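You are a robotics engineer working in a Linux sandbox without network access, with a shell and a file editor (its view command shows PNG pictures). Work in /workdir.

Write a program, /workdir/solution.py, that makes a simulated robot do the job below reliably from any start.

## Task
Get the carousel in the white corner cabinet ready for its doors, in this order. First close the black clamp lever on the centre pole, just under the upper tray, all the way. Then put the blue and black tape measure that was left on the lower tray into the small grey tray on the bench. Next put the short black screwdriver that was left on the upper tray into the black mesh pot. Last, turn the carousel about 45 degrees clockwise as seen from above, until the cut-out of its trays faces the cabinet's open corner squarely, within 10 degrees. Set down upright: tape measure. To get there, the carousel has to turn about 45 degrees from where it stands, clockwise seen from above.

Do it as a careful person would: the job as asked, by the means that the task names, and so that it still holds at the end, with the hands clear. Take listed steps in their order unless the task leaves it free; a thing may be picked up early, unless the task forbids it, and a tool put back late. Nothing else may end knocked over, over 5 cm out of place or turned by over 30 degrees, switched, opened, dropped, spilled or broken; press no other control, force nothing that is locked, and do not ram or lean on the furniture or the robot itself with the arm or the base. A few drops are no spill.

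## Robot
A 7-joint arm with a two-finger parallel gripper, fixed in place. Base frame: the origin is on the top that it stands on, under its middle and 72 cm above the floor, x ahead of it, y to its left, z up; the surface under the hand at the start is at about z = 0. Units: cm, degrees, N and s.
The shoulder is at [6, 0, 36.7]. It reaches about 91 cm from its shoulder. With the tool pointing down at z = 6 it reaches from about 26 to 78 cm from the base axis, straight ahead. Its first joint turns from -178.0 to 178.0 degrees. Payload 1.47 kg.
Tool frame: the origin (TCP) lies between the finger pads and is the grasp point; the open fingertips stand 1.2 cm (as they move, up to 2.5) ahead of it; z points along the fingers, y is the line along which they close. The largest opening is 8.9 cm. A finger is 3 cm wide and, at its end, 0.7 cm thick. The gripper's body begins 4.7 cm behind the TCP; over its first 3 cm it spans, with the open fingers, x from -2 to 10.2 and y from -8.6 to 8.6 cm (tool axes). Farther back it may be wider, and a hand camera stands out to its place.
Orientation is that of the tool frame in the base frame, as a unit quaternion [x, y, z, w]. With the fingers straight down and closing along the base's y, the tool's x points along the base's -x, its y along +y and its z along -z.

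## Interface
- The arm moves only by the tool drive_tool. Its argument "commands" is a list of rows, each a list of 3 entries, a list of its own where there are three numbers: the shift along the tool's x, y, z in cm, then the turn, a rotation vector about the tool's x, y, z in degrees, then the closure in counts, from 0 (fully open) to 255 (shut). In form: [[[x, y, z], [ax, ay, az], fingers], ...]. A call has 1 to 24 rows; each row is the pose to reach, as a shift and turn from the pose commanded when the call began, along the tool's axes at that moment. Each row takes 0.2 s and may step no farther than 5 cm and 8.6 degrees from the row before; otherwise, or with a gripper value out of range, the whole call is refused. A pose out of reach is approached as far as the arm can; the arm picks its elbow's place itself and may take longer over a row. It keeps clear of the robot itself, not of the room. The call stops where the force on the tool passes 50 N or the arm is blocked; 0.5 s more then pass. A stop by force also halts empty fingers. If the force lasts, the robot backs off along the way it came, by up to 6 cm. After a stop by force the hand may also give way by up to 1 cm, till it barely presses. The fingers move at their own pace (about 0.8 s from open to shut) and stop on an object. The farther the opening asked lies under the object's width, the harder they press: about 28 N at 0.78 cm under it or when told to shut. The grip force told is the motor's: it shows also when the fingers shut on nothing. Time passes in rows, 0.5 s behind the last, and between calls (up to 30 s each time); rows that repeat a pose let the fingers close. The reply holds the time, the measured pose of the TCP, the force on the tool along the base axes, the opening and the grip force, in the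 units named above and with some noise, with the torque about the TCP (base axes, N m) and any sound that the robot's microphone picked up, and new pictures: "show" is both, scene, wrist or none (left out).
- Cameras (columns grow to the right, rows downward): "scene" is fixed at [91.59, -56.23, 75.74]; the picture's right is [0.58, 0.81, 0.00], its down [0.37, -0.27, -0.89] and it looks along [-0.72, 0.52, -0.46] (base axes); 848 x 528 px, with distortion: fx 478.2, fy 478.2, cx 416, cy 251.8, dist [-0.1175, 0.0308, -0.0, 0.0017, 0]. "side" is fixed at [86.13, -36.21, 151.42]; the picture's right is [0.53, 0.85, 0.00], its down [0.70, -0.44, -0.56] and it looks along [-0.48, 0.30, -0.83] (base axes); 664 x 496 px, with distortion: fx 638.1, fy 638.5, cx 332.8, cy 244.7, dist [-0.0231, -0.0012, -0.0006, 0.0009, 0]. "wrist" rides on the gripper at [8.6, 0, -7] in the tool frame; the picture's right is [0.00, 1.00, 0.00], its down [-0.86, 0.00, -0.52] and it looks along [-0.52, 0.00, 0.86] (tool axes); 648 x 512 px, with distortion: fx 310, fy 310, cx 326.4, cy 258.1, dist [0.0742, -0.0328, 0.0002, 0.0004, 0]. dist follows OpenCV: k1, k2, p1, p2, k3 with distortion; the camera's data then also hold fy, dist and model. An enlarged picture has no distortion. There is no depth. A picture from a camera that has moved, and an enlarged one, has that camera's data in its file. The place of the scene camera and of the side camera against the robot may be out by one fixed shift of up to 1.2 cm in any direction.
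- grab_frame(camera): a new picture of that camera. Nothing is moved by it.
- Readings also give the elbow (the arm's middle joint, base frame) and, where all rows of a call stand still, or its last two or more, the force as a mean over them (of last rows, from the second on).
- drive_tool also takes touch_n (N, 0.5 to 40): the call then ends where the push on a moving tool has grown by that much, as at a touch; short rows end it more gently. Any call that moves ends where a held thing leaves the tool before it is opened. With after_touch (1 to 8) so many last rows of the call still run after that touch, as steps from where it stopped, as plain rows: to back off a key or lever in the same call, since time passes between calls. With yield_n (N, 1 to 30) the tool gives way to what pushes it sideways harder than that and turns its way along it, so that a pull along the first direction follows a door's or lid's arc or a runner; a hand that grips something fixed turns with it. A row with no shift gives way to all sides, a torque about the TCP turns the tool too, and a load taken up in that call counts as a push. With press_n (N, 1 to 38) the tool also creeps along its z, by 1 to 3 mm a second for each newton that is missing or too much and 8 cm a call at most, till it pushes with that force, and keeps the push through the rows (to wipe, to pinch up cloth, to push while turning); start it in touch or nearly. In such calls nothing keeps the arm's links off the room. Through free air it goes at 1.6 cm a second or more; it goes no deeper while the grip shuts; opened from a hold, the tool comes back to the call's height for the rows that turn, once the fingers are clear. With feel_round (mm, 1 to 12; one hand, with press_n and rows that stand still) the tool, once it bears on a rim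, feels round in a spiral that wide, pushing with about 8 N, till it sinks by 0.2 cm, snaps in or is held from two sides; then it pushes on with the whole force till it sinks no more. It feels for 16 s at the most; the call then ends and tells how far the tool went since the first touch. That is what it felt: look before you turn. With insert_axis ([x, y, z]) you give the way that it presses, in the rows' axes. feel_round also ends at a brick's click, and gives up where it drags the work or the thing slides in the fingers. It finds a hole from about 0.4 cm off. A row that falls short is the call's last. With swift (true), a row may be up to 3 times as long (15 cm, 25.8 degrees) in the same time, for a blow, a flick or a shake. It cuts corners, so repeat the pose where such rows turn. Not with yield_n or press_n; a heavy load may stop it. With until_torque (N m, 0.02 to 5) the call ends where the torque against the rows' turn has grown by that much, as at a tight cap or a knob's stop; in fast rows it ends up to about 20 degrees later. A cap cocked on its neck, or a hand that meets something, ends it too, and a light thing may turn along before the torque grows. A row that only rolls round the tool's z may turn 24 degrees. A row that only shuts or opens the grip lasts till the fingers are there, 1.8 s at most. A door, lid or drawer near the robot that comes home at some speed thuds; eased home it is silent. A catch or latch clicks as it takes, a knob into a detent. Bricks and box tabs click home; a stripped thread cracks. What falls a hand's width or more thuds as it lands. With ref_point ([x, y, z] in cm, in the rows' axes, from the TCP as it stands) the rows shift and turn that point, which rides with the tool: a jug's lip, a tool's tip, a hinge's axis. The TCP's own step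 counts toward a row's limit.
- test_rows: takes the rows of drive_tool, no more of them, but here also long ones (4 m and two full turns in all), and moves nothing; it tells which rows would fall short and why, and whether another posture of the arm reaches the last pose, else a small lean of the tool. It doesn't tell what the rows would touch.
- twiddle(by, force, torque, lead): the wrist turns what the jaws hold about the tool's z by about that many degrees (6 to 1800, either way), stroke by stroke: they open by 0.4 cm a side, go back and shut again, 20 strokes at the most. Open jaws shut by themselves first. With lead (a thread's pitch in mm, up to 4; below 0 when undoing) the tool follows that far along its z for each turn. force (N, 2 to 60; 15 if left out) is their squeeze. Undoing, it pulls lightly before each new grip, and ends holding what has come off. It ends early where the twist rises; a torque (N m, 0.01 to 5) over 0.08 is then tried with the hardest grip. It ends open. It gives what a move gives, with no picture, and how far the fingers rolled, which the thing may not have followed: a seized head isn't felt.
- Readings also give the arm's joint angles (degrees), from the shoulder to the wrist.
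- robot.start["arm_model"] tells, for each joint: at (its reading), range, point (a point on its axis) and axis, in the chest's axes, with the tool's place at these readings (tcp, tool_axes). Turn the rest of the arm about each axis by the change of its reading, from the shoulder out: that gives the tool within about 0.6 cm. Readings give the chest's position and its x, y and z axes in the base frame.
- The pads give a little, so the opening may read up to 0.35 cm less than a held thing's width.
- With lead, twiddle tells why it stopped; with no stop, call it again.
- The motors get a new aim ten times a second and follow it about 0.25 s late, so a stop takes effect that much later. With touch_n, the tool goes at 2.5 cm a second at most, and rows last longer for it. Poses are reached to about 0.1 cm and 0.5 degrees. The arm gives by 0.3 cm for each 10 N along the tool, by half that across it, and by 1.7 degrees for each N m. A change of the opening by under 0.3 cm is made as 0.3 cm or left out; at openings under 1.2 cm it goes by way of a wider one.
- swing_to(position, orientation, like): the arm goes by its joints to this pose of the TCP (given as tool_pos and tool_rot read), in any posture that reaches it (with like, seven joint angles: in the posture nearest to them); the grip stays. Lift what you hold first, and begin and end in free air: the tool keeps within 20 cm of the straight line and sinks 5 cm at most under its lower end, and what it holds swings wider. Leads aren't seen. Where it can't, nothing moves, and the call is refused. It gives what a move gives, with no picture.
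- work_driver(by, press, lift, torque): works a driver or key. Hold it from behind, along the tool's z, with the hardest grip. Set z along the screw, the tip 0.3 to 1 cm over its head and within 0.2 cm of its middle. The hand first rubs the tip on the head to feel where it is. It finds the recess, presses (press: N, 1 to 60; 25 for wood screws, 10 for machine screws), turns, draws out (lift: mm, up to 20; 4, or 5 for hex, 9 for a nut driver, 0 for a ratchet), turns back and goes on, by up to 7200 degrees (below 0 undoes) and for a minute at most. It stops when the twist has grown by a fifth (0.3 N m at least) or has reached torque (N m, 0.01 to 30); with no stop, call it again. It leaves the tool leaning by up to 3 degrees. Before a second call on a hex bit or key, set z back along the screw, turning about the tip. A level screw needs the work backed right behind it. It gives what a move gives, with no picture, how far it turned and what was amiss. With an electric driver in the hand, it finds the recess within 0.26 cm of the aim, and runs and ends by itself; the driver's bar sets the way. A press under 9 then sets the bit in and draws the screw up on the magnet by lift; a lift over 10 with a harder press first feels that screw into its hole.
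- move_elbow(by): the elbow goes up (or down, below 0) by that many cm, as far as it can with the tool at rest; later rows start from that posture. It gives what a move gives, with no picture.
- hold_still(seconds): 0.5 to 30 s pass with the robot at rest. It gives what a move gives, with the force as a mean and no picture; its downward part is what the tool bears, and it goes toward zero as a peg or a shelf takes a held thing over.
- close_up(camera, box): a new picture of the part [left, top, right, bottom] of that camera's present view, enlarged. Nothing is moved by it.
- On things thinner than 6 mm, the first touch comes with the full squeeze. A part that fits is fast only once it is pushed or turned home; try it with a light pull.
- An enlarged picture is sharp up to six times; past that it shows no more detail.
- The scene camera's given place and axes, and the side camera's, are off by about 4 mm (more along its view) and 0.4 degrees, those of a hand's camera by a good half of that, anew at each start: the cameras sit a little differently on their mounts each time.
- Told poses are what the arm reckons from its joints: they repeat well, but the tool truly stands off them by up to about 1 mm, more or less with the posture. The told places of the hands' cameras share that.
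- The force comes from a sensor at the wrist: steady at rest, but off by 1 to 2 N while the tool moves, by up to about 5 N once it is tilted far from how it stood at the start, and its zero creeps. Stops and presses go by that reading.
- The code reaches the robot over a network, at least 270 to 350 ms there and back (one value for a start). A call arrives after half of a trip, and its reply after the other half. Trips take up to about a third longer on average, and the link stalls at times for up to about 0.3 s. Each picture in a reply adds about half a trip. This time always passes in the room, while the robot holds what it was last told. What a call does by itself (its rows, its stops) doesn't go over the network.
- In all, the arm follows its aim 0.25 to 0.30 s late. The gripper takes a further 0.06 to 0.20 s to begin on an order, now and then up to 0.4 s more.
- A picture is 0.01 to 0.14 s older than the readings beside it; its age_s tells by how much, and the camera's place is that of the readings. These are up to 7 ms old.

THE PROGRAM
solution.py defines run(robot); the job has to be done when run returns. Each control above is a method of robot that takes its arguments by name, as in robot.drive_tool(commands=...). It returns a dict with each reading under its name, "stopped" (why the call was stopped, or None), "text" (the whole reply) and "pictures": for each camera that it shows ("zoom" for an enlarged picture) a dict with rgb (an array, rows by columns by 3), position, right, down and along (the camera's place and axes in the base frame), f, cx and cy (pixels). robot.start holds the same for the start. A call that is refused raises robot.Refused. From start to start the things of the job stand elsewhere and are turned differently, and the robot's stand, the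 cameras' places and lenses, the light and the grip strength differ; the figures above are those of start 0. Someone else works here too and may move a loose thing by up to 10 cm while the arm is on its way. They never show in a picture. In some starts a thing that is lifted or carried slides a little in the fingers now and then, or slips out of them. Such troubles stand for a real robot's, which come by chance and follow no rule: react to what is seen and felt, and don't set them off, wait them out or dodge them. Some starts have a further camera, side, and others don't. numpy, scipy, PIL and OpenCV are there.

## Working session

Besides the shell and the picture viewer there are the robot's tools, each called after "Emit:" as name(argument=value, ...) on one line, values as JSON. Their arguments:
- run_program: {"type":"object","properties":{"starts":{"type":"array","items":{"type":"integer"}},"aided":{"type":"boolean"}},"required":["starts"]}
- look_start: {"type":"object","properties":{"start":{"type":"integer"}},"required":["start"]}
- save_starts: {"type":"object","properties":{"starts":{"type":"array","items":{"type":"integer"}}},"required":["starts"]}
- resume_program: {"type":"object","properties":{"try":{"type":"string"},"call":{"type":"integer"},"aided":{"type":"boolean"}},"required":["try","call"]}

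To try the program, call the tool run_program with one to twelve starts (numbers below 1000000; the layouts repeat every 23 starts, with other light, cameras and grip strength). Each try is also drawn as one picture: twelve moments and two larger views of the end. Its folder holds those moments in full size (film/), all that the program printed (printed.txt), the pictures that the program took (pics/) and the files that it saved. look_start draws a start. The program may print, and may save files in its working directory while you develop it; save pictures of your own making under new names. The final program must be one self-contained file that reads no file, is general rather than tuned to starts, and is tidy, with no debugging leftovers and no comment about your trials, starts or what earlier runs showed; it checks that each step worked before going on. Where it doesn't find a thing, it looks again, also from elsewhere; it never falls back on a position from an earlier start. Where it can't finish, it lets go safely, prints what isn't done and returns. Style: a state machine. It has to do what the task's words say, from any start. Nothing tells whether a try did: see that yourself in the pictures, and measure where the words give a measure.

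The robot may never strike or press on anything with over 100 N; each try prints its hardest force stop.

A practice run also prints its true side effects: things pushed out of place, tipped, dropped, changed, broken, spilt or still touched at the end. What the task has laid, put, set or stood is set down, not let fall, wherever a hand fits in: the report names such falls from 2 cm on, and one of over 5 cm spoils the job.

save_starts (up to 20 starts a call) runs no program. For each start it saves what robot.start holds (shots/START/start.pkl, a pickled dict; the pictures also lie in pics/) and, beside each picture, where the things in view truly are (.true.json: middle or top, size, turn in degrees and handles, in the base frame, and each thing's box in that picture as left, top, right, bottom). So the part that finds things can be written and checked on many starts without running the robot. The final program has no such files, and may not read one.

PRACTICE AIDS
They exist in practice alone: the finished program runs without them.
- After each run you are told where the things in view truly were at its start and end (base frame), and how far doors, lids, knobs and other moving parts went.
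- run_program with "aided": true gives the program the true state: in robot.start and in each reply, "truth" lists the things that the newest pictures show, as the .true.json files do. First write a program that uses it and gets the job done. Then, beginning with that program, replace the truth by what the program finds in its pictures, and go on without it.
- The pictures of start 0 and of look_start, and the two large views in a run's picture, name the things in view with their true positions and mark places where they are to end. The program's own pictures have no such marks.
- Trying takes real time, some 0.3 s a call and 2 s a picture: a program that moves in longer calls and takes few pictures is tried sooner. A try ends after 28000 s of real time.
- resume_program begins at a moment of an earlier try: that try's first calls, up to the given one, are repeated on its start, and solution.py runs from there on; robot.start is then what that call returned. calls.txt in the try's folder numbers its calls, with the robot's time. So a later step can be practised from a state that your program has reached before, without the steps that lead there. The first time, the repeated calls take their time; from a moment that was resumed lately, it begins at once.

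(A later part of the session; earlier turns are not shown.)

```bash
cd /workdir; cat src/e_motion.py src/f_work.py; cat dev/mk.sh dev/dbg.py dev/run.py dev/lib.py dev/v23.py dev/e6.py
```

```text
# ---------------------------------------------------------------- moving

class Setback(Exception):
    """A step did not work out; the state machine decides what follows."""


class Slipped(Setback):
    """The held thing has left the fingers."""


class Hand:
    """Moves the robot and keeps its latest readings."""

    def __init__(self, robot, planner):
        self.robot, self.planner, self.arm = robot, planner, planner.arm
        self.counts, self.load = 0, None
        self.note(robot.start)
        self.camera = np.linalg.inv(self.pose) @ View(robot.start["pictures"]["wrist"]).pose

    def note(self, reply):
        self.reply = reply
        self.q = np.array(reply["joint angles"], float)
        self.pose = frame(reply["tool_pos"], Rotation.from_quat(reply["tool_rot"]).as_matrix())
        self.opening = reply["grip_width"]
        if self.load is not None and self.opening < 0.3:
            self.load = None
            raise Slipped("the held thing left the fingers")
        return reply["stopped"]

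    def command(self, control, **arguments):
        """Give the robot an order that moves it. Returns why it was stopped, or None."""
        try:
            return self.note(getattr(self.robot, control)(**arguments))
        except self.robot.Refused as refusal:
            raise Setback(f"{control} was refused: {refusal}") from refusal

    def balls(self):
        """Balls round the fingers and what they hold, in the base frame."""
        balls = np.vstack([finger_balls(self.opening)] + ([] if self.load is None else [self.load]))
        return np.column_stack([to_base(self.pose, balls[:, :3]), balls[:, 3] + 0.35])

    def weigh(self):
        self.command("hold_still", seconds=0.6)
        return -self.reply["contact_force"][2]

    def set_opening(self, opening):
        self.counts = int(np.clip(round(255 * (1 - opening / FULL_OPENING)), 0, 255))
        self.command("drive_tool", commands=[[[0, 0, 0], [0, 0, 0], self.counts]])

    def drive(self, poses, step=1.5, **options):
        """Drive the tool straight from pose to pose. Returns why it was stopped, or None."""
        rows = [p for a, b in zip([self.pose, *poses], poses) for p in between(a, b, step, 4 * step)]
        for i in range(0, len(rows), 23):
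            commands = [[*(v.tolist() for v in offset(self.pose, p)), self.counts] for p in rows[i:i + 23]]
            stopped = self.command("drive_tool", commands=commands + commands[-1:], **options)
            if stopped:
                return stopped
        return None

    def short_of(self, pose):
        return np.linalg.norm(self.pose[:3, 3] - pose[:3, 3])

    def swing(self, way):
        """Go along joint waypoints. Returns False if the arm strayed from them."""
        for a, b in zip(way, way[1:]):
            for q in self.legs(a, b):
                pose = self.arm.pose(q)[0]
                stopped = self.command("swing_to", position=pose[:3, 3].tolist(), like=q.tolist(),
                                       orientation=Rotation.from_matrix(pose[:3, :3]).as_quat().tolist())
                if stopped:
                    self.weigh()
                    raise Setback(f"a swing was stopped: {stopped}")
                if self.planner.effort(self.q, q) > 14:
                    return False
        return True

    def legs(self, a, b):
        """Split a joint move into legs that keep the tool near the straight line, and are safe with another elbow."""
        poses, effort = self.arm.pose(np.linspace(a, b, 7)), self.planner.effort(a, b)
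        tcp = poses[:, :3, 3]
        if effort < 70 and np.linalg.norm(tcp - np.linspace(tcp[0], tcp[-1], 7), axis=1).max() < 4:
            kept = self.arm.reach(poses[-1], a)[0][0]
            others = np.linspace(a, self.arm.reach(poses[-1], [kept, 2 * b - kept])[0], 9)[2:].reshape(-1, 7)
            arm_room = self.planner.arm_clearance(others, self.opening, self.load).min()
            hand_room = self.planner.hand_clearance(self.arm.pose(others), self.opening, self.load).min()
            if self.planner.effort(kept, b) < 6 or min(arm_room + 0.7, hand_room) > 0:
                return [b]
        return self.legs(a, (a + b) / 2) + self.legs((a + b) / 2, b)

    def go(self, postures):
        """Move to one of the postures by a free path; returns its index."""
        for _ in range(4):
            way = PathSearch(self.planner, self.q, postures, self.opening, self.load).find(120)
            if way is None:
                break
            if self.swing(way):
                return int(np.argmin(self.planner.effort(np.array(postures), way[-1])))
        raise Setback("no free path was found")

    def aim_camera(self, eyes, target):
        """Point the wrist camera at the target from one of the places, the earlier the better.

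        An empty hand opens there. With a load, the target is set higher in the picture, clear of it.
        """
        tilt = frame(0 * Z, rot(X, 0 if self.load is None else -17))
        cameras = [tool_frame(eye, target - eye, np.cross(target - eye, X + 0.3 * Y + 0.1 * Z)) for eye in eyes]
        poses = np.array([camera @ flat_frame(0, 0, roll) @ tilt @ np.linalg.inv(self.camera)
                          for camera in cameras for roll in range(0, 360, 30)]).reshape(-1, 4, 4)
        opening = FULL_OPENING if self.load is None else self.opening
        room = self.planner.hand_clearance(poses, opening, self.load)
        good = np.nonzero(room > 1.5)[0]
        merits = np.minimum(room[good], 3) - 0.15 * (good // 12)
        ways = self.planner.ranked(poses[good, None], merits, self.q, opening, self.load)
        if not ways:
            raise Setback("no posture reaches the place to look from")
        self.go([first for _, first, _ in ways[:6]])
        if self.load is None and self.counts:
            self.set_opening(FULL_OPENING)

    def drive_to_any(self, poses):
        """Drive straight to the first of the poses for which there is room."""
        for pose in poses:
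            course = np.array([self.pose, *between(self.pose, pose, 3, 10)])
            arm_room = self.planner.follow(self.q[None], course[None], self.opening, self.load)[2][0]
            if arm_room > -0.3 and self.planner.hand_clearance(course[1:], self.opening, self.load).min() > 1:
                self.drive([pose], step=2)
                return


# ---------------------------------------------------------------- grasps and places
# A grasp is the tool's pose in the frame of the thing that it holds.

Grasp = namedtuple("Grasp", "tool width merit twist flat standoff", defaults=(0, False, 8))
RECEPTACLE = {"tape": "bin", "driver": "pot"}
RELEASE_GAP = {"tape": 1.4, "driver": 0.6}
HOVER = {"tape": 9.0, "driver": 11.5}
LEAST_ROOM = {"tape": 0.2, "driver": 0.45}


def tape_grasps():
    """Grasps across the tape measure's width, which also turn it into line, or across its length."""
    kinds = ((Y, 3.2, 2.0, (0.6, 1.7), (0, -11, 11, -22, 22, -33, 33)), (X, 7.0, 0.0, (-0.2, 0.7), (0,)))
    for closing, width, merit, heights, twists in kinds:
        for angle, height, sign, twist, flat in itertools.product(
                np.arange(-135, 136, 7.5), heights, (1, -1), twists, (False, True)):
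            along = rot(closing, angle) @ -Z
            yield Grasp(tool_frame(height * Z - 0.9 * along, along, sign * closing), width,
                        merit - 0.3 * height - 0.1 * abs(twist) - 0.1 * flat, twist, flat)


def driver_grasp(lean, side, x=-4.05, merit=0.0):
    """A grasp on the lying screwdriver's handle with the fingers' corners just off the ground.

    With a positive lean the hand is behind the handle and points towards the tip.
    """
    along = rot(Y, -lean) @ -Z
    sin, cos = np.abs(along[[0, 2]])
    tool = tool_frame([x, 0, 2.5 * cos + 1.5 * sin + 0.45], along, side * Y)
    return Grasp(np.linalg.inv(DRIVER_REST) @ tool, HANDLE_WIDTH, merit)


def butt_grasps():
    """Grasps at the handle's end, so that the screwdriver can go deep into the pot with its tip first."""
    for lean, side in itertools.product(range(0, 50, 8), (1, -1)):
        yield driver_grasp(lean, side, merit=-abs(lean - 28) / 25)


def handle_grasps():
    """Grasps anywhere on the handle, which may also turn it into line."""
    for lean, side, twist, standoff in itertools.product(range(-45, 46, 15), (1, -1), (0, -14, 14, -28, 28), (8, 5)):
        merit = standoff / 3 - abs(lean) / 40 - abs(twist) / 12
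        yield driver_grasp(lean, side, -2.8 - 0.8 * np.sin(np.radians(lean)), merit)._replace(twist=twist, standoff=standoff)


def pick_course(pose, grasp):
    """Tool poses from where the hand takes its last look, through the grasp, to where the thing is lifted."""
    tool = pose @ grasp.tool
    pads = tool[:3, 3] + 0.9 * tool[:3, 2]
    tool = frame(pads) @ flat_frame(0, 0, grasp.twist) @ shifted(tool, -pads)
    back = -tool[:3, 2] * [1, 1, 0.3 if grasp.flat else 1]
    lift = max(2.0, CLUTTER_TOP + 5.5 - tool[2, 3])
    return ([shifted(tool, share * grasp.standoff * back) for share in (1, 0.6, 0.3, 0)]
            + [shifted(tool, share * lift * Z) for share in (0.5, 1)])


def place_course(goal, height):
    height = max(height, 2.0, CLUTTER_TOP + 5.5 - goal[2, 3])
    return [shifted(goal, share * height * Z) for share in (1, 0.75, 0.5, 0.25, 0)]


def tape_places(bin_pose):
    """Upright poses of the tape measure in the grey tray, each with its merit."""
    for yaw, x, y in itertools.product(range(0, 360, 15), (-1.5, 0, 1.5), (-2.5, 0, 2.5)):
        yield bin_pose @ flat_frame(x, y, yaw, BIN_FLOOR + TAPE_HALF_HEIGHT), -0.1 * np.hypot(x, y)


def driver_places(pot_pose):
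    """Poses of the screwdriver in the pot, its tip just over the floor, each with its merit."""
    for yaw, lean, out, up in itertools.product(range(0, 360, 30), range(-20, 21, 10), span(1.2, 0.4), (1.0, 1.5, 2.0, 2.6)):
        axes = rot(Y, 90 + lean)
        butt = [out, 0, POT_FLOOR + up + (DRIVER_TIP + 3.3) * np.cos(np.radians(lean))]
        yield pot_pose @ flat_frame(0, 0, yaw) @ frame(butt + 3.3 * axes[:, 0], axes), -1.5 * up


def carried(name, grasp):
    """The balls that cover a held thing, in the tool frame."""
    balls = LOAD_BALLS[name]
    return np.column_stack([to_local(grasp, balls[:, :3]), balls[:, 3]])


def lever_course(carousel, side, pitch):
    """Tool poses that sweep the lever shut with the edge of the closed fingers."""
    outward = carousel[:3, :3] @ heading(LEVER_BEARING)
    along = -rot(Z, side) @ outward * np.cos(np.radians(pitch)) - Z * np.sin(np.radians(pitch))
    closing = np.cross(along, rot(Z, side - 90) @ outward)
    contact = [lever_points([12.9, 27.85], opening) for opening in (92, 80, 68, 56, 44, 32, 20, 12, 5)]
    return [tool_frame(p + 1.5 * outward + 0.8 * Z, along, closing) for p in to_base(carousel, contact)]


def turning_course(cabinet, first, last, radius, flip, lean):
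    """Tool poses that come down astride the upper tray's rail and take it round."""
    along = rot(Y, lean) @ -Z
    astride = flat_frame(0, 0, -45) @ tool_frame([radius, RAIL_EDGE, UPPER_TRAY + RAIL_HEIGHT + 0.6], along, flip * Y)
    poses = [cabinet @ flat_frame(0, 0, turn) @ astride for turn in np.linspace(first, last, 10)]
    return [shifted(poses[0], 6 * Z), shifted(poses[0], 3 * Z), *poses, shifted(poses[-1], 3 * Z),
            shifted(poses[-1], 6 * Z)]


class Strategist:
    """Chooses grasps and places that the arm can reach with room to spare."""

    def __init__(self, planner):
        self.planner, self.room = planner, planner.room

    @staticmethod
    def gape(grasp):
        return min(max(grasp.width, 2.0) + 3.0 + abs(grasp.twist) / 12, FULL_OPENING)

    def picks(self, name, grasps, near):
        """Ways to pick the thing up, best first: the grasp, the first and the last posture."""
        pose = self.room.things[name]
        grasps = [g for g in grasps if (pose @ g.tool)[2, 2] < -0.15]
        courses = np.array([pick_course(pose, g) for g in grasps])
        gapes, room = np.array([self.gape(g) for g in grasps]), np.zeros(len(grasps))
        for gape, width in {(self.gape(g), g.width) for g in grasps}:
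            some = gapes == gape
            room[some] = np.minimum(self.planner.hand_clearance(courses[some, :4], gape).min(1),
                                    self.planner.hand_clearance(courses[some, 3], width, None, [name]))
        good = np.nonzero(room > 0.15)[0]
        merits = [grasps[i].merit + 2 * min(room[i], 0.8) for i in good]
        return [(grasps[good[i]], first, last)
                for i, first, last in self.planner.ranked(courses[good], merits, near, FULL_OPENING)]

    def places(self, name, goals, grasp, near, staged):
        """Ways to set the held thing down at one of the goals, best first: tool pose and first posture."""
        load, width = carried(name, grasp.tool), grasp.width
        tools = np.array([goal @ grasp.tool for goal, _ in goals])
        ways_in = [self.planner.hand_clearance(frame(up * Z) @ tools, width, load, [name]) for up in (1.0, 4.0)]
        room = np.minimum.reduce([self.planner.hand_clearance(tools, width + RELEASE_GAP[name], None, [name]), *ways_in])
        good = np.nonzero(room > (0.1 if staged else LEAST_ROOM[name]))[0]
        merits = [goals[i][1] + 6 * min(room[i], 1.0 if name == "tape" else 0.7) for i in good]
        courses = [place_course(tools[i], 0 if staged else HOVER[name]) for i in good]
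        return [(tools[good[i]], first) for i, first, _ in self.planner.ranked(courses, merits, near, width, load)]

    def stages(self, name, pose):
        """Places on the surface under a pose from which the thing can be picked up in the usual way."""
        usual = driver_grasp(32, -1).tool if name == "driver" else tool_frame(Z, rot(Y, -52) @ -Z, -Y)
        rest = DRIVER_REST if name == "driver" else frame(TAPE_HALF_HEIGHT * Z)
        level = self.room.level_under(pose[:3, 3])
        ahead = bearing(self.room.cabinet[:3, 0]) + 190 if level > DOOR_TOP else bearing(pose[:3, 3])
        turns = range(-40, 41, 10) if level > DOOR_TOP else range(0, 360, 30)
        for x, y, turn in itertools.product(range(-12, 13, 4), range(-12, 13, 4), turns):
            goal = flat_frame(pose[0, 3] + x, pose[1, 3] + y, ahead + turn, level) @ rest
            around = goal[:3, 3] + arc(7, 0, 330, 12)
            if all(self.room.level_under(p) == level for p in around):
                room = self.planner.hand_clearance(goal @ usual, FULL_OPENING, None, [name])
                if room > 0.3:
                    yield goal, -0.05 * np.hypot(x, y) - 0.02 * abs(turn) * (level > DOOR_TOP)

    def transfer(self, name, near):
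        """A grasp, a posture to begin it from, and the stages to choose from if the thing first has to be laid better."""
        direct = list(tape_grasps() if name == "tape" else butt_grasps())
        rough = direct if name == "tape" else list(handle_grasps())
        for grasps, staged in ((direct, False), (rough, True)):
            goals = list(self.stages(name, self.room.things[name])) if staged else self.goals(name)
            for grasp, first, last in self.picks(name, grasps, near) if goals else []:
                ways = self.places(name, goals, grasp, last, staged)
                if ways and self.connected(name, grasp, last, [q for _, q in ways]):
                    return grasp, first, goals if staged else None
        raise Setback(f"no way was found to move the {name}")

    def goals(self, name):
        return list((tape_places if name == "tape" else driver_places)(self.room.things[RECEPTACLE[name]]))

    def connected(self, name, grasp, start, goals):
        pose = self.room.things.pop(name)
        search = PathSearch(self.planner, start, goals, grasp.width, carried(name, grasp.tool))
        found = search.connect(40) is not None
        self.room.things[name] = pose
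        return found


#!/bin/bash
cd /workdir; cat src/[a-h]*.py dev/dbg.py dev/$1 > solution.py

import pickle,time
def truth_room(robot,room):
    T={t['name']:t for t in robot.start['truth']}
    C=T['carousel'];P=np.array(C['pivot'][:2]);h=np.array(C['handles'])[:,:2].mean(0)-P
    room.cabinet=flat_frame(P[0],P[1],round((bearing(h)-C['now'])/45)*45);room.turn=C['now']
    return T
class Tap:
    """logs every call"""
    def __init__(s,robot,verbose=True): s.r=robot;s.start=robot.start;s.Refused=robot.Refused;s.log=[];s.moves=[];s.verbose=verbose;s.tag='';s.n=0;s.hard=None;s.last=robot.start
    def __getattr__(s,n):
        f=getattr(s.r,n)
        def g(**k):
            s.n+=1
            try: r=f(**k)
            except s.Refused as e: print('  #%d REFUSED'%s.n,n,e); raise
            if s.verbose:
                if n=='swing_to': s.say('  #%d swing'%s.n,r['t'],np.round(k['like']).astype(int).tolist(),'dev %.1f'%np.abs(np.array(r['joint angles'])-k['like']).max(),r['tool_pos'],r['grip_width'],r['contact_force'],r['stopped'] or '',[l for l in r['text'].split('\n') if 'hear' in l] or '')
                elif n in('drive_tool','hold_still'): s.say('  #%d'%s.n,n[:5],r['t'],len(k.get('commands',[])),r['tool_pos'],'F',r['contact_force'],'w',r['grip_width'],r['grasp_force'],(r['stopped'] or '')[:60],[l for l in r['text'].split('\n') if 'sound' in l or 'hear' in l] or '')
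            h=r.get('hardest press of base, trunk or arm so far')
            if h and h!=s.hard: s.hard=h;print('  !!! HARD PRESS',h)
            if 'tool_pos' in r: s.moves.append((s.n,n,k,{a:b for a,b in r.items() if a not in('pictures','truth')}))
            for c,p in r.get('pictures',{}).items():
                s.log.append(dict(tag=s.tag,cam=c,n=s.n,pic=p,truth=r.get('truth'),q=s.last['joint angles'],pos=s.last['tool_pos'],rot=s.last['tool_rot'],w=s.last['grip_width']) if hasattr(s,'last') else dict(tag=s.tag,cam=c,n=s.n,pic=p,truth=r.get('truth')))
            if 'tool_pos' in r: s.last=r
            return r
        return g
    def say(s,*a): print(*a)
    def save(s): pickle.dump(s.log,open('log.pkl','wb'));pickle.dump(s.moves,open('moves.pkl','wb'))
NAMES={'tape':'tape measure','driver':'stubby screwdriver','pot':'pen pot','bin':'grey fittings tray'}
def truth_pose(t,n):
    if n=='bin': return flat_frame(*t['top'][:2],t['yaw'])
    if n=='pot': return flat_frame(*t['centre'][:2],0)
    if n=='driver': return flat_frame(*t['centre'][:2],t['yaw'],t['centre'][2]-1.7)@DRIVER_REST
    return flat_frame(*t['centre'][:2],t['yaw'],t['centre'][2])
def truth_things(T,room):
    for n,k in NAMES.items():
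        if k in T: room.things[n]=truth_pose(T[k],n)
def _report(eyes,name,pose):
    T={t['name']:t for t in eyes.robot.log[-1]['truth'] or []}
    if pose is None: print('    spot',name,None);return
    o=''
    if NAMES[name] in T:
        t=T[NAMES[name]];TP=truth_pose(t,name);o='err %s yaw %.1f tilt %s'%(np.round((pose[:3,3]-TP[:3,3]),2),wrap(bearing(pose[:3,0])-bearing(TP[:3,0]),180 if name=='bin' else 360),t.get('tilt'))
    print('    spot',name,np.round(pose[:3,3],1),'%.0f'%bearing(pose[:3,0]),'score %.2f'%Finder(name,eyes.view(eyes.robot.log[-1]['pic'])).score(pose),o)
def _wrap(cls,n,after):
    f=getattr(cls,n)
    def g(s,*a,**k):
        if hasattr(s,'robot') and n not in('study_tray','square_up','spot'): s.robot.tag=n+' '+' '.join(x for x in a if isinstance(x,str))
        t=time.process_time();r=f(s,*a,**k);after(s,r,time.process_time()-t,*a);return r
    setattr(cls,n,g)
def _cab(s):
    room=s.room;o='    cab %s yaw %.2f turn %.2f mount %s'%(np.round(room.cabinet[:2,3],2),bearing(room.cabinet[:3,0]),room.turn,np.round(s.ribs.error,2))
    T={t['name']:t for t in s.robot.log[-1]['truth'] or []}
    if 'carousel' in T: o+=' true %s %.1f'%(T['carousel']['pivot'][:2],T['carousel']['now'])
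    print(o)
_wrap(Eyes,'find',lambda s,r,t,n:_report(s,n,r))
_wrap(Eyes,'confirm',lambda s,r,t,n:_report(s,n,r))
_wrap(Eyes,'study_tray',lambda s,r,t,*a:(print('    study',r),_cab(s)))
_wrap(Eyes,'square_up',lambda s,r,t:_cab(s))
_wrap(Eyes,'measure_lever',lambda s,r,t:print('    lever',r))
_wrap(Eyes,'tape_is_in_bin',lambda s,r,t:(print('    in bin',r),_report(s,'tape',s.room.things['tape'])))
_wrap(Eyes,'driver_is_in_pot',lambda s,r,t:print('    in pot',r))
_wrap(Strategist,'transfer',lambda s,r,t,n,q:print('    grasp w',r[0].width,'twist',r[0].twist,'flat',r[0].flat,'lean %.0f'%np.degrees(np.arccos(-(s.room.things[n]@r[0].tool)[2,2])),'cam',np.sign((s.room.things[n]@r[0].tool)[2,0]),'staged',bool(r[2]),'%.1fs'%t))
def run(robot):
    robot=Tap(robot)
    import io,sys,contextlib,traceback
    buf=io.StringIO()
    try:
        with contextlib.redirect_stdout(buf):
            try: Job(robot).run()
            except Exception: print('CRASH',traceback.format_exc())
    finally:
        robot.save();open('full.txt','w').write(buf.getvalue())
        for l in buf.getvalue().split('\n'):
            if any(k in l for k in ('setback','!!!','Not done','job is done','REFUSED','Error','CRASH')): print(l[:150])
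import sys,time,glob,pickle;sys.path.insert(0,'/workdir')
import u
exec(''.join(open(f).read() for f in sorted(glob.glob('/workdir/src/[a-z]*.py')))+open('/workdir/dev/dbg.py').read())
def setup(n):
    class R:start=u.start(n)
    R.start['truth']=list(u.truth(n).values());room=Room();T=truth_room(R,room);truth_things(T,room);arm=Arm(R.start);return room,arm,Planner(arm,room),np.array(R.start['joint angles'])
def logpose(e): return frame(e['pos'],Rotation.from_quat(e['rot']).as_matrix())
HE={0:[-0.05,-0.05,0.47,0.03,-0.06,0.18],7:[0.17,-0.1,-0.52,0.12,0.3,-0.1]}
def calpic(s,i,M=None):
    L=pickle.load(open(f'/workdir/runs/006_start{s}/log.pkl','rb'));p=dict(L[i]['pic']);x=HE[s]
    cam=View(p).pose
    if L[i]['cam']=='zoom':
        j=i
        while L[j]['cam']=='zoom': j-=1
        base=View(L[j]['pic']).pose
    else: base=cam
    P=base@frame(x[:3],Rotation.from_rotvec(x[3:],degrees=True).as_matrix())@np.linalg.inv(base)@cam
    if M is not None: P=np.linalg.inv(M)@P
    p.update(position=P[:3,3],right=P[:3,0],down=P[:3,1],along=P[:3,2]);return p
from lib import *
L=pickle.load(open(sys.argv[1]+'/log.pkl','rb'));T=[]
for i,e in enumerate(L):
    if sys.argv[2] in e['tag']:
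        print(i,e['tag'],e['cam'],e['n']);T.append(cv2.resize(np.ascontiguousarray(e['pic']['rgb'][...,::-1]),(486,384)))
T=T[:9]
while len(T)%3: T.append(T[0]*0)
cv2.imwrite('../m.png',np.vstack([np.hstack(T[i:i+3]) for i in range(0,len(T),3)]))
def run(robot):
    arm=Arm(pickle.load(open("/workdir/shots/4/start.pkl","rb")) if "arm_model" not in robot.start else robot.start);np.set_printoptions(suppress=True,linewidth=200)
    def sw(q):
        q=np.array(q,float);pose=arm.pose(q)[0]
        try: r=robot.swing_to(position=pose[:3,3].tolist(),like=q.tolist(),orientation=Rotation.from_matrix(pose[:3,:3]).as_quat().tolist())
        except robot.Refused as e: print(q,'REFUSED',e);return
        g=np.array(r['joint angles']);print(q.round().astype(int),g.round().astype(int),'dev %.0f'%np.abs(g-q).max(),r['t'],r['stopped'] or '')
    a=np.array([10,61,48,121,-83,-22,-90.]);b=np.array([13,81,64,104,-135,-30,-51.]);c=np.array([11,87,72,101,-139,-27,-44.])
    for t in (.5,.75,.9,1,1): sw(a+t*(b-a))
    sw(c);sw(c);sw(b);sw(a);sw(b);sw(a);sw([13,80,64,105,-128,-30,-55]);sw([12,83,68,103,-130,-29,-52]);sw(a);sw(a+.9*(b-a));sw(a)
```

```bash
cd /workdir; grep -v '^  #' runs/016_start2/full.txt | head -80; cd dev; python v23.py ../runs/016_start2 tape_is
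```

```text
lever: survey
    study False
    cab [24.92 65.81] yaw -90.00 turn 45.00 mount [0. 0. 0. 0. 0. 0.] true [24.7, 65.8] 45.0
  setback: no free path was found
lever: survey
    study True
    cab [24.82 65.8 ] yaw -90.00 turn 44.50 mount [-0.   -0.    0.04 -0.03  0.04 -0.02] true [24.7, 65.8] 45.0
    study True
    cab [24.85 65.8 ] yaw -90.00 turn 44.50 mount [-0.01 -0.    0.03 -0.04  0.04 -0.  ] true [24.7, 65.8] 45.0
    study True
    cab [24.54 65.76] yaw -90.00 turn 45.00 mount [-0.03 -0.07  0.02  0.17  0.09 -0.24] true [24.7, 65.8] 45.0
    cab [24.54 65.76] yaw -89.80 turn 44.80 mount [-0.03 -0.07  0.02  0.17  0.09 -0.24] true [24.7, 65.8] 45.0
lever: find_things
    study True
    cab [24.69 65.82] yaw -89.80 turn 44.80 mount [-0.    0.02  0.05  0.11  0.07 -0.18] true [24.7, 65.8] 45.0
    spot driver [23.7 39.9 42.2] -58 score 0.85 err [-0.06  0.08  0.  ] yaw -0.3 tilt 0
    spot pot [ 11.  -18.6   0. ] 0 score 0.61 err [ 0.07 -0.07  0.  ] yaw 0.0 tilt 0
    spot bin [ 19.6 -29.4   0. ] 139 score 0.95 err [0.1  0.14 0.  ] yaw 0.4 tilt None
    study True
    cab [24.66 65.82] yaw -89.80 turn 44.80 mount [-0.01 -0.    0.06  0.11  0.08 -0.19] true [24.7, 65.8] 45.0
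    spot tape [21.5 50.2 12.8] 104 score 0.82 err [ 0.02 -0.45  0.05] yaw -178.3 tilt 1
    cab [24.66 65.82] yaw -89.80 turn 44.80 mount [-0.01 -0.    0.06  0.11  0.08 -0.19] true [24.7, 65.8] 45.0
lever: check_lever
    study True
    cab [24.66 65.82] yaw -89.80 turn 44.30 mount [-0.01 -0.01  0.06  0.1   0.08 -0.18] true [24.7, 65.8] 45.0
    lever 72.0
lever: close_lever
lever: check_lever
    study True
    cab [24.66 65.81] yaw -89.80 turn 42.80 mount [-0.02 -0.01  0.06  0.1   0.08 -0.17] true [24.7, 65.8] 43.3
    lever 0.6666666666666666
tape: pick
    study True
    cab [24.65 65.81] yaw -89.80 turn 42.80 mount [-0.02 -0.01  0.05  0.1   0.08 -0.17] true [24.7, 65.8] 43.3
    spot tape [20.9 50.4 12.8] 103 score 0.84 err [-0.16 -0.28  0.05] yaw -178.0 tilt 1
    grasp w 3.2 twist 0 flat False lean 60 cam 1.0 staged False 1.9s
    spot tape [21.  50.4 12.8] 103 score 0.61 err [-0.1  -0.29  0.05] yaw -177.9 tilt 1
tape: place
    spot bin [ 19.6 -29.4   0. ] 139 score 0.91 err [0.06 0.14 0.  ] yaw 0.4 tilt None
tape: check_placed
    spot bin [ 19.6 -29.3   0. ] 139 score 0.93 err [0.13 0.18 0.  ] yaw 0.4 tilt None
    in bin False
    spot tape [ 21.2 -27.5   3.8] 139 score 0.00 err [ 0.2  -0.16  0.08] yaw -179.7 tilt 0
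tape: pick
    spot tape [12.4 29.4  3.4] 97 score 0.62 err [-8.63 56.68 -0.35] yaw 137.8 tilt 0
  setback: no way was found to move the tape
tape: pick
    spot tape [-42.8  76.6   3.4] 134 score 0.58 err [-63.85 103.88  -0.35] yaw 174.9 tilt 0
CRASH Traceback (most recent call last):
  File "solution.py", line 1801, in run
    try: Job(robot).run()
         ~~~~~~~~~~~~~~^^
  File "solution.py", line 1550, in run
    state = state()
  File "solution.py", line 1597, in pick
    grasp, first, self.stages = self.strategist.transfer(name, hand.q)
                                ~~~~~~~~~~~~~~~~~~~~~~~~^^^^^^^^^^^^^^
  File "solution.py", line 1780, in g
    t=time.process_time();r=f(s,*a,**k);after(s,r,time.process_time()-t,*a);return r
                            ~^^^^^^^^^^
  File "solution.py", line 1311, in transfer
    goals = list(self.stages(name, self.room.things[name])) if staged else self.goals(name)
            ~~~~^^^^^^^^^^^^^^^^^^^^^^^^^^^^^^^^^^^^^^^^^^^
  File "solution.py", line 1302, in stages
    room = self.planner.hand_clearance(goal @ usual, FULL_OPENING, None, [name])
  File "solution.py", line 431, in hand_clearance
    return self.hand_gaps(poses, opening, load, without).min(-1)
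           ~~~~~~~~~~~~~~^^^^^^^^^^^^^^^^^^^^^^^^^^^^^^^
  File "solution.py", line 397, in hand_gaps
    return self.room.distance(points, without) - balls[:, 3]
           ~~~~~~~~~~~~~~~~~~^^^^^^^^^^^^^^^^^
  File "solution.py", line 297, in distance
    out, z = outside_rail(t), t[..., 2]
             ~~~~~~~~~~~~^^^
  File "solution.py", line 161, in look_up
    return table[i[..., 1], i[..., 0]]
           ~~~~~^^^^^^^^^^^^^^^^^^^^^^
IndexError: index -9223372036854775808 is out of bounds for axis 0 with size 1201
Traceback (most recent call last):
  File "/workdir/dev/v23.py", line 8, in <module>
    cv2.imwrite('../m.png',np.vstack([np.hstack(T[i:i+3]) for i in range(0,len(T),3)]))
                           ~~~~~~~~~^^^^^^^^^^^^^^^^^^^^^^^^^^^^^^^^^^^^^^^^^^^^^^^^^^
ValueError: need at least one array to concatenate
```

```bash
cd /workdir; grep -v '^  #' runs/016_start5/full.txt | head -120
```

```text
lever: survey
    study False
    cab [23.99 64.67] yaw -89.34 turn 45.00 mount [0. 0. 0. 0. 0. 0.] true [24.7, 65.8] 45.0
    study True
    cab [24.58 65.55] yaw -89.34 turn 44.25 mount [ 0.02 -0.01 -0.24  0.    0.12 -0.81] true [24.7, 65.8] 45.0
    study True
    cab [24.64 65.8 ] yaw -89.34 turn 44.50 mount [ 0.14 -0.25 -0.03 -0.21  0.23 -0.48] true [24.7, 65.8] 45.0
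    cab [24.64 65.8 ] yaw -89.54 turn 44.70 mount [ 0.14 -0.25 -0.03 -0.21  0.23 -0.48] true [24.7, 65.8] 45.0
lever: find_things
    study True
    cab [24.64 65.75] yaw -89.54 turn 44.95 mount [ 0.11 -0.24 -0.09 -0.2   0.22 -0.48] true [24.7, 65.8] 45.0
    study True
    cab [24.62 65.76] yaw -89.54 turn 44.45 mount [ 0.1  -0.27 -0.07 -0.2   0.22 -0.47] true [24.7, 65.8] 45.0
    study True
    cab [24.61 65.77] yaw -89.54 turn 44.45 mount [ 0.11 -0.27 -0.05 -0.19  0.22 -0.5 ] true [24.7, 65.8] 45.0
  setback: the driver was not found
lever: find_things
    study True
    cab [24.61 65.77] yaw -89.54 turn 44.45 mount [ 0.11 -0.25 -0.07 -0.17  0.21 -0.5 ] true [24.7, 65.8] 45.0
    spot driver [21.  31.9 42.2] -150 score 0.89 err [ 0.06 -0.06  0.  ] yaw -0.5 tilt 0
    spot pot [ 13.5 -21.3   0. ] 0 score 0.67 err [-0.02  0.01  0.  ] yaw 0.0 tilt 0
    spot bin [ 34.6 -30.9   0. ] 165 score 0.97 err [0.07 0.22 0.  ] yaw 1.0 tilt None
    study False
    cab [24.61 65.77] yaw -89.54 turn 44.45 mount [ 0.11 -0.25 -0.07 -0.17  0.21 -0.5 ] true [24.7, 65.8] 45.0
    spot tape [ 9.5 36.1 12.8] -56 score 0.84 err [-0.2  -0.18  0.05] yaw 5.1 tilt 1
    cab [24.61 65.77] yaw -89.74 turn 44.65 mount [ 0.11 -0.25 -0.07 -0.17  0.21 -0.5 ] true [24.7, 65.8] 45.0
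lever: check_lever
    study False
    cab [24.61 65.77] yaw -89.74 turn 44.65 mount [ 0.11 -0.25 -0.07 -0.17  0.21 -0.5 ] true [24.7, 65.8] 45.0
    lever 73.0
lever: close_lever
lever: check_lever
    study True
    cab [24.61 65.76] yaw -89.74 turn 44.40 mount [ 0.11 -0.26 -0.08 -0.19  0.21 -0.48] true [24.7, 65.8] 44.9
    lever 2.5
tape: pick
    study True
    cab [24.6  65.75] yaw -89.74 turn 44.40 mount [ 0.1  -0.27 -0.09 -0.2   0.21 -0.47] true [24.7, 65.8] 44.9
    spot tape [ 9.4 36.1 12.8] -57 score 0.85 err [-0.27 -0.25  0.05] yaw 4.3 tilt 1
    grasp w 3.2 twist 0 flat False lean 52 cam 1.0 staged False 4.3s
    spot tape [ 9.6 36.3 12.8] -62 score 0.86 err [-0.06 -0.14  0.05] yaw -0.5 tilt 1
tape: place
    spot bin [ 34.5 -31.2   0. ] 165 score 0.92 err [ 0.01 -0.11  0.  ] yaw 1.0 tilt None
tape: check_placed
    spot bin [ 34.6 -30.9   0. ] -16 score 0.96 err [0.08 0.19 0.  ] yaw 0.3 tilt None
    in bin True
    spot tape [ 34.5 -31.4   3.4] 89 score 0.72 err [ 0.02  0.09 -0.35] yaw -0.3 tilt 1
driver: pick
    study True
    cab [24.6  65.74] yaw -89.74 turn 44.40 mount [ 0.09 -0.27 -0.11 -0.2   0.22 -0.46] true [24.7, 65.8] 44.9
    study True
    cab [24.62 65.73] yaw -89.74 turn 44.40 mount [ 0.09 -0.27 -0.12 -0.21  0.23 -0.47] true [24.7, 65.8] 44.9
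    study True
    cab [24.62 65.73] yaw -89.74 turn 44.40 mount [ 0.09 -0.29 -0.13 -0.22  0.23 -0.47] true [24.7, 65.8] 44.9
    study True
    cab [24.62 65.71] yaw -89.74 turn 44.40 mount [ 0.06 -0.31 -0.15 -0.26  0.25 -0.45] true [24.7, 65.8] 44.9
    study True
    cab [24.64 65.69] yaw -89.74 turn 43.90 mount [ 0.04 -0.31 -0.17 -0.28  0.29 -0.45] true [24.7, 65.8] 44.9
    study True
    cab [24.63 65.62] yaw -89.74 turn 44.90 mount [-0.03 -0.33 -0.21 -0.33  0.31 -0.41] true [24.7, 65.8] 44.9
  setback: the driver was not found
driver: pick
    study True
    cab [24.64 65.52] yaw -89.74 turn 44.90 mount [-0.1  -0.32 -0.3  -0.32  0.32 -0.39] true [24.7, 65.8] 44.9
    study True
    cab [24.67 65.6 ] yaw -89.74 turn 44.40 mount [-0.02 -0.29 -0.25 -0.27  0.31 -0.4 ] true [24.7, 65.8] 44.9
    study True
    cab [24.66 65.63] yaw -89.74 turn 44.40 mount [ 0.02 -0.27 -0.22 -0.22  0.3  -0.44] true [24.7, 65.8] 44.9
    study True
    cab [24.67 65.6 ] yaw -89.74 turn 43.90 mount [-0.01 -0.32 -0.22 -0.29  0.31 -0.44] true [24.7, 65.8] 44.9
    study True
    cab [24.64 65.54] yaw -89.74 turn 44.40 mount [-0.07 -0.33 -0.26 -0.31  0.3  -0.44] true [24.7, 65.8] 44.9
    study True
    cab [24.6  65.59] yaw -89.74 turn 44.90 mount [-0.02 -0.31 -0.23 -0.28  0.26 -0.46] true [24.7, 65.8] 44.9
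  setback: the driver was not found
driver: pick
    study True
    cab [24.62 65.59] yaw -89.74 turn 44.40 mount [ 0.   -0.26 -0.26 -0.23  0.25 -0.48] true [24.7, 65.8] 44.9
    spot driver [20.8 31.9 42.2] -149 score 0.89 err [-0.09 -0.13  0.  ] yaw -0.3 tilt 0
    grasp w 3.5 twist 0 flat False lean 40 cam 1.0 staged False 1.6s
    spot driver [20.8 31.8 42.2] -150 score 0.84 err [-0.15 -0.19  0.  ] yaw -1.0 tilt 0
driver: place
    spot pot [ 13.6 -21.2   0. ] 0 score 0.73 err [0.12 0.13 0.  ] yaw 0.0 tilt 0
  extra weight 0.39999999999999997
driver: check_placed
  in pot 0.5158605462028867
    in pot True
turn: check_turn
    study True
    cab [24.61 65.63] yaw -89.74 turn 44.40 mount [ 0.01 -0.28 -0.2  -0.25  0.26 -0.51] true [24.7, 65.8] 44.9
turn: turn_carousel
turn: check_turn
    study True
    cab [24.62 65.7 ] yaw -89.74 turn 0.50 mount [ 0.07 -0.24 -0.17 -0.18  0.24 -0.53] true [24.7, 65.8] 0.1
The job is done.
```

```bash
cd /workdir/dev; python v23.py ../runs/016_start5 "find driver"
```

```text
5 find driver wrist 9
6 find driver zoom 10
7 find driver zoom 11
8 find driver wrist 13
9 find driver zoom 14
10 find driver zoom 15
11 find driver wrist 17
12 find driver zoom 18
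13 find driver wrist 20
14 find driver zoom 21
34 find driver wrist 90
35 find driver zoom 91
36 find driver zoom 92
37 find driver wrist 94
38 find driver zoom 95
39 find driver zoom 96
40 find driver wrist 98
41 find driver zoom 99
42 find driver zoom 100
43 find driver wrist 105
44 find driver zoom 106
45 find driver zoom 107
46 find driver wrist 109
47 find driver zoom 110
48 find driver zoom 111
49 find driver wrist 113
50 find driver zoom 114
51 find driver zoom 115
52 find driver wrist 120
53 find driver zoom 121
54 find driver zoom 122
55 find driver wrist 124
56 find driver zoom 125
57 find driver wrist 128
58 find driver zoom 129
59 find driver zoom 130
60 find driver wrist 132
61 find driver zoom 133
62 find driver zoom 134
63 find driver wrist 137
64 find driver zoom 138
65 find driver zoom 139
66 find driver wrist 143
67 find driver zoom 144
68 find driver zoom 145
69 find driver wrist 147
70 find driver zoom 148
71 find driver zoom 149
72 find driver wrist 151
73 find driver zoom 152
74 find driver wrist 156
75 find driver zoom 157
76 find driver zoom 158
77 find driver wrist 160
78 find driver zoom 161
79 find driver zoom 162
80 find driver wrist 165
81 find driver zoom 166
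82 find driver zoom 167
83 find driver wrist 171
84 find driver zoom 172
85 find driver zoom 173
86 find driver wrist 175
87 find driver zoom 176
88 find driver wrist 179
89 find driver zoom 180
90 find driver zoom 181
91 find driver wrist 183
92 find driver zoom 184
93 find driver zoom 185
94 find driver wrist 188
95 find driver zoom 189
96 find driver zoom 190
97 find driver wrist 193
98 find driver zoom 194
```

View /workdir/m.png

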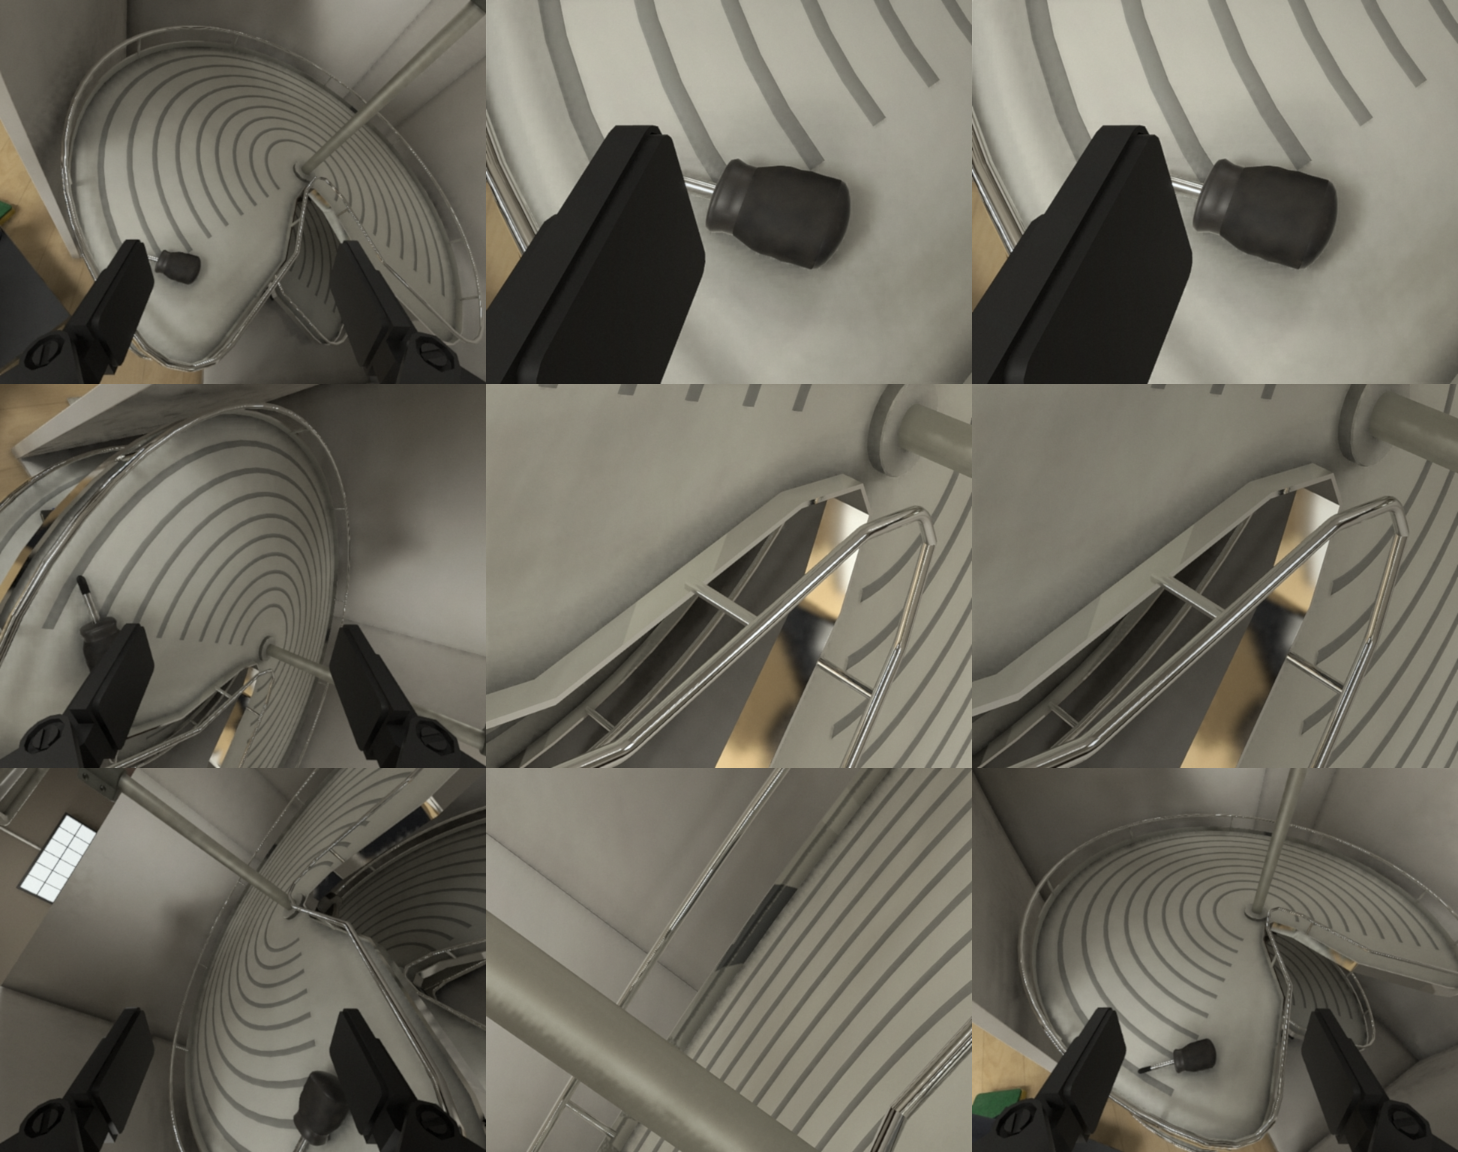

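```bash
cd /workdir; grep -n -A32 'driver: pick' runs/013_start4/full.txt | cut -c1-200 | head -50; echo ------; grep -n -A32 'driver: pick' runs/016_start10/full.txt | cut -c1-200 | head -110
```

```text
------
94:driver: pick
95-  #81 swing 161.4 [-63, 33, 77, 72, -3, 116, -155] dev 0.7 [49.16, -0.35, 49.58] 8.66 [-0.5, 0.0, -0.2]  
96-  #82 swing 164.0 [-52, 28, 106, 76, 19, 111, -147] dev 2.1 [30.9, 27.94, 64.21] 8.66 [-0.5, 0.5, 0.0]  
97-    study True
98-    cab [28.29 62.47] yaw -89.96 turn 44.30 mount [ 0.15  0.    0.25 -0.2   0.02 -0.05] true [28.3, 62.2] 44.8
99-    spot driver [29.9 46.4 42.2] -26 score 0.82 err [-0.11  0.16  0.  ] yaw -0.7 tilt 0
100-    grasp w 3.5 twist 0 flat False lean 30 cam 1.0 staged True 2.9s
101-  #85 drive 171.1 1 [30.78, 28.08, 64.34] F [-0.3, 0.8, -0.1] w 6.44 0.0  
102-  #86 swing 173.4 [-43, 25, 99, 81, 13, 116, -139] dev 0.5 [28.21, 28.86, 56.66] 6.44 [-0.8, 0.2, 0.5]  
103-  #87 swing 174.9 [-20, 22, 82, 86, 9, 109, -125] dev 0.2 [26.35, 35.06, 49.07] 6.44 [-0.1, 0.3, 0.3]  
104-  #88 swing 176.7 [6, 21, 56, 79, 13, 92, -94] dev 0.3 [30.0, 46.31, 48.58] 6.44 [-0.6, 0.3, 0.2]  
105-    spot driver [30.  46.3 42.2] -26 score 0.80 err [0.03 0.1  0.  ] yaw -0.7 tilt 0
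106-  #90 drive 180.6 7 [27.88, 47.39, 44.23] F [-0.5, 0.0, 0.3] w 6.44 0.0  
107-  #91 drive 182.1 1 [27.88, 47.39, 44.25] F [-0.4, 0.0, 0.5] w 3.59 28.3  
108-  #92 drive 183.9 4 [27.91, 47.28, 46.24] F [-0.8, 0.2, -0.4] w 3.59 28.0  
109-driver: place
110-  #93 swing 187.5 [20, 39, 72, 65, -12, 125, -141] dev 2.6 [21.29, 40.76, 46.83] 0.0 [-0.6, -0.9, 1.7] the held thing left the tool; the commanded pose is now the measured one 
111-  setback: the held thing left the fingers
112-driver: recover
113:driver: pick
114-  #94 swing 191.1 [-9, 28, 78, 79, -7, 135, -154] dev 0.6 [26.9, 25.92, 49.36] 0.0 [0.0, -0.1, 0.4]  
115-  #95 swing 192.5 [-21, 19, 79, 77, -4, 140, -151] dev 1.0 [27.85, 20.64, 53.86] 0.0 [-0.3, -0.2, 0.8]  
116-  #96 swing 193.9 [-34, 15, 79, 70, 12, 140, -151] dev 0.7 [28.12, 20.54, 59.12] 0.0 [-0.9, -0.5, 0.5]  
117-  #97 swing 195.2 [-37, 17, 78, 66, 22, 133, -154] dev 2.3 [30.52, 23.06, 62.29] 0.0 [-0.6, 0.2, 0.3]  
118-  #98 swing 196.6 [-36, 21, 76, 66, 31, 123, -157] dev 0.6 [33.71, 26.44, 64.5] 0.0 [-0.8, 0.2, 0.2]  
119-  #99 drive 199.1 1 [33.76, 26.57, 64.43] F [-1.0, 0.3, 0.0] w 8.84 0.0  
120-    study True
121-    cab [28.29 62.45] yaw -89.96 turn 44.30 mount [ 0.12  0.    0.24 -0.21  0.04 -0.04] true [28.3, 62.2] 44.8
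122-    spot driver [21.4 45.  42.2] 101 score 0.73 err [-0.14  0.21  0.1 ] yaw 1.0 tilt 22
123-    grasp w 3.5 twist 0 flat False lean 24 cam 1.0 staged False 1.5s
124-  #102 drive 204.2 1 [33.76, 26.57, 64.43] F [-1.0, 0.2, 0.2] w 6.44 0.1  
125-  #103 swing 208.1 [-59, 34, 103, 88, 1, 103, -98] dev 0.9 [40.41, 22.26, 53.01] 6.44 [-0.7, 0.4, 0.2]  
126-  #104 swing 210.7 [-53, 47, 129, 112, -27, 81, -24] dev 0.6 [30.24, 34.14, 51.1] 6.44 [-0.5, 0.2, 0.2]  
127-  #105 swing 212.2 [-45, 50, 134, 117, -31, 77, -7] dev 0.4 [22.8, 37.82, 51.58] 6.44 [-0.3, -0.2, 0.0]  
128-    spot driver [21.5 45.  42.2] 102 score 0.84 err [-0.02  0.15  0.1 ] yaw 1.7 tilt 22
129-  #107 drive 217.2 9 [22.21, 41.05, 44.27] F [-0.5, 0.2, 0.2] w 6.44 0.0  
130-  #108 drive 219.0 1 [22.22, 41.04, 44.27] F [-0.6, 0.0, 0.2] w 3.55 27.4  
131-  #109 drive 220.7 4 [22.29, 40.97, 46.19] F [-0.3, 0.0, -0.9] w 3.55 28.2  
132-driver: place
133-  #110 swing 224.8 [-26, 38, 114, 111, -48, 59, -17] dev 0.8 [26.6, 50.53, 48.27] 3.55 [-0.2, 0.1, -1.5]  
134-  #111 swing 226.0 [-25, 37, 111, 107, -53, 58, -20] dev 1.8 [31.25, 51.29, 50.36] 3.55 [-0.2, 0.1, -1.1]  
135-  #112 swing 227.2 [-26, 37, 109, 105, -56, 59, -19] dev 1.4 [35.42, 50.09, 50.22] 3.55 [-0.4, 0.2, -1.3]  
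136-  #113 swing 228.5 [-36, 39, 110, 106, -54, 66, -15] dev 1.4 [42.93, 41.88, 47.72] 3.55 [-0.1, 0.0, -0.8]  
137-  #114 swing 229.9 [-53, 44, 117, 111, -45, 77, -10] dev 0.8 [44.04, 30.4, 45.02] 3.55 [-0.4, -0.1, -0.9]  
138-  #115 swing 231.2 [-55, 44, 117, 112, -44, 79, -9] dev 0.6 [43.82, 28.57, 44.24] 3.55 [0.1, -0.3, -0.8]  
139-  #116 swing 232.4 [-58, 45, 117, 112, -44, 81, -8] dev 0.8 [44.53, 26.03, 43.26] 3.55 [-0.5, -0.3, -0.6]  
140-  #117 swing 234.5 [-67, 46, 114, 118, -43, 87, -14] dev 0.6 [44.19, 16.88, 36.97] 3.55 [-0.2, 0.2, -0.3]  
141-  #118 swing 235.8 [-71, 46, 111, 120, -43, 90, -14] dev 0.4 [44.29, 11.7, 34.33] 3.55 [0.0, -0.3, -0.6]  
142-  #119 swing 238.2 [-94, 45, 98, 128, -47, 102, -4] dev 1.9 [35.52, -11.81, 25.63] 3.55 [-0.3, 0.0, 0.1]  
143-  #120 swing 239.8 [-116, 44, 84, 136, -51, 115, 6] dev 2.3 [15.29, -23.13, 22.62] 3.48 [-0.5, 0.0, -0.8]  
144-  #122 drive 243.4 6 [15.31, -18.24, 24.13] F [-0.6, -0.1, -0.3] w 3.4 27.9  
145-    spot pot [ 14.9 -23.1   0. ] 0 score 0.79 err [0.13 0.09 0.  ] yaw 0.0 tilt 0grep: runs/013_start4/full.txt: No such file or directory
```

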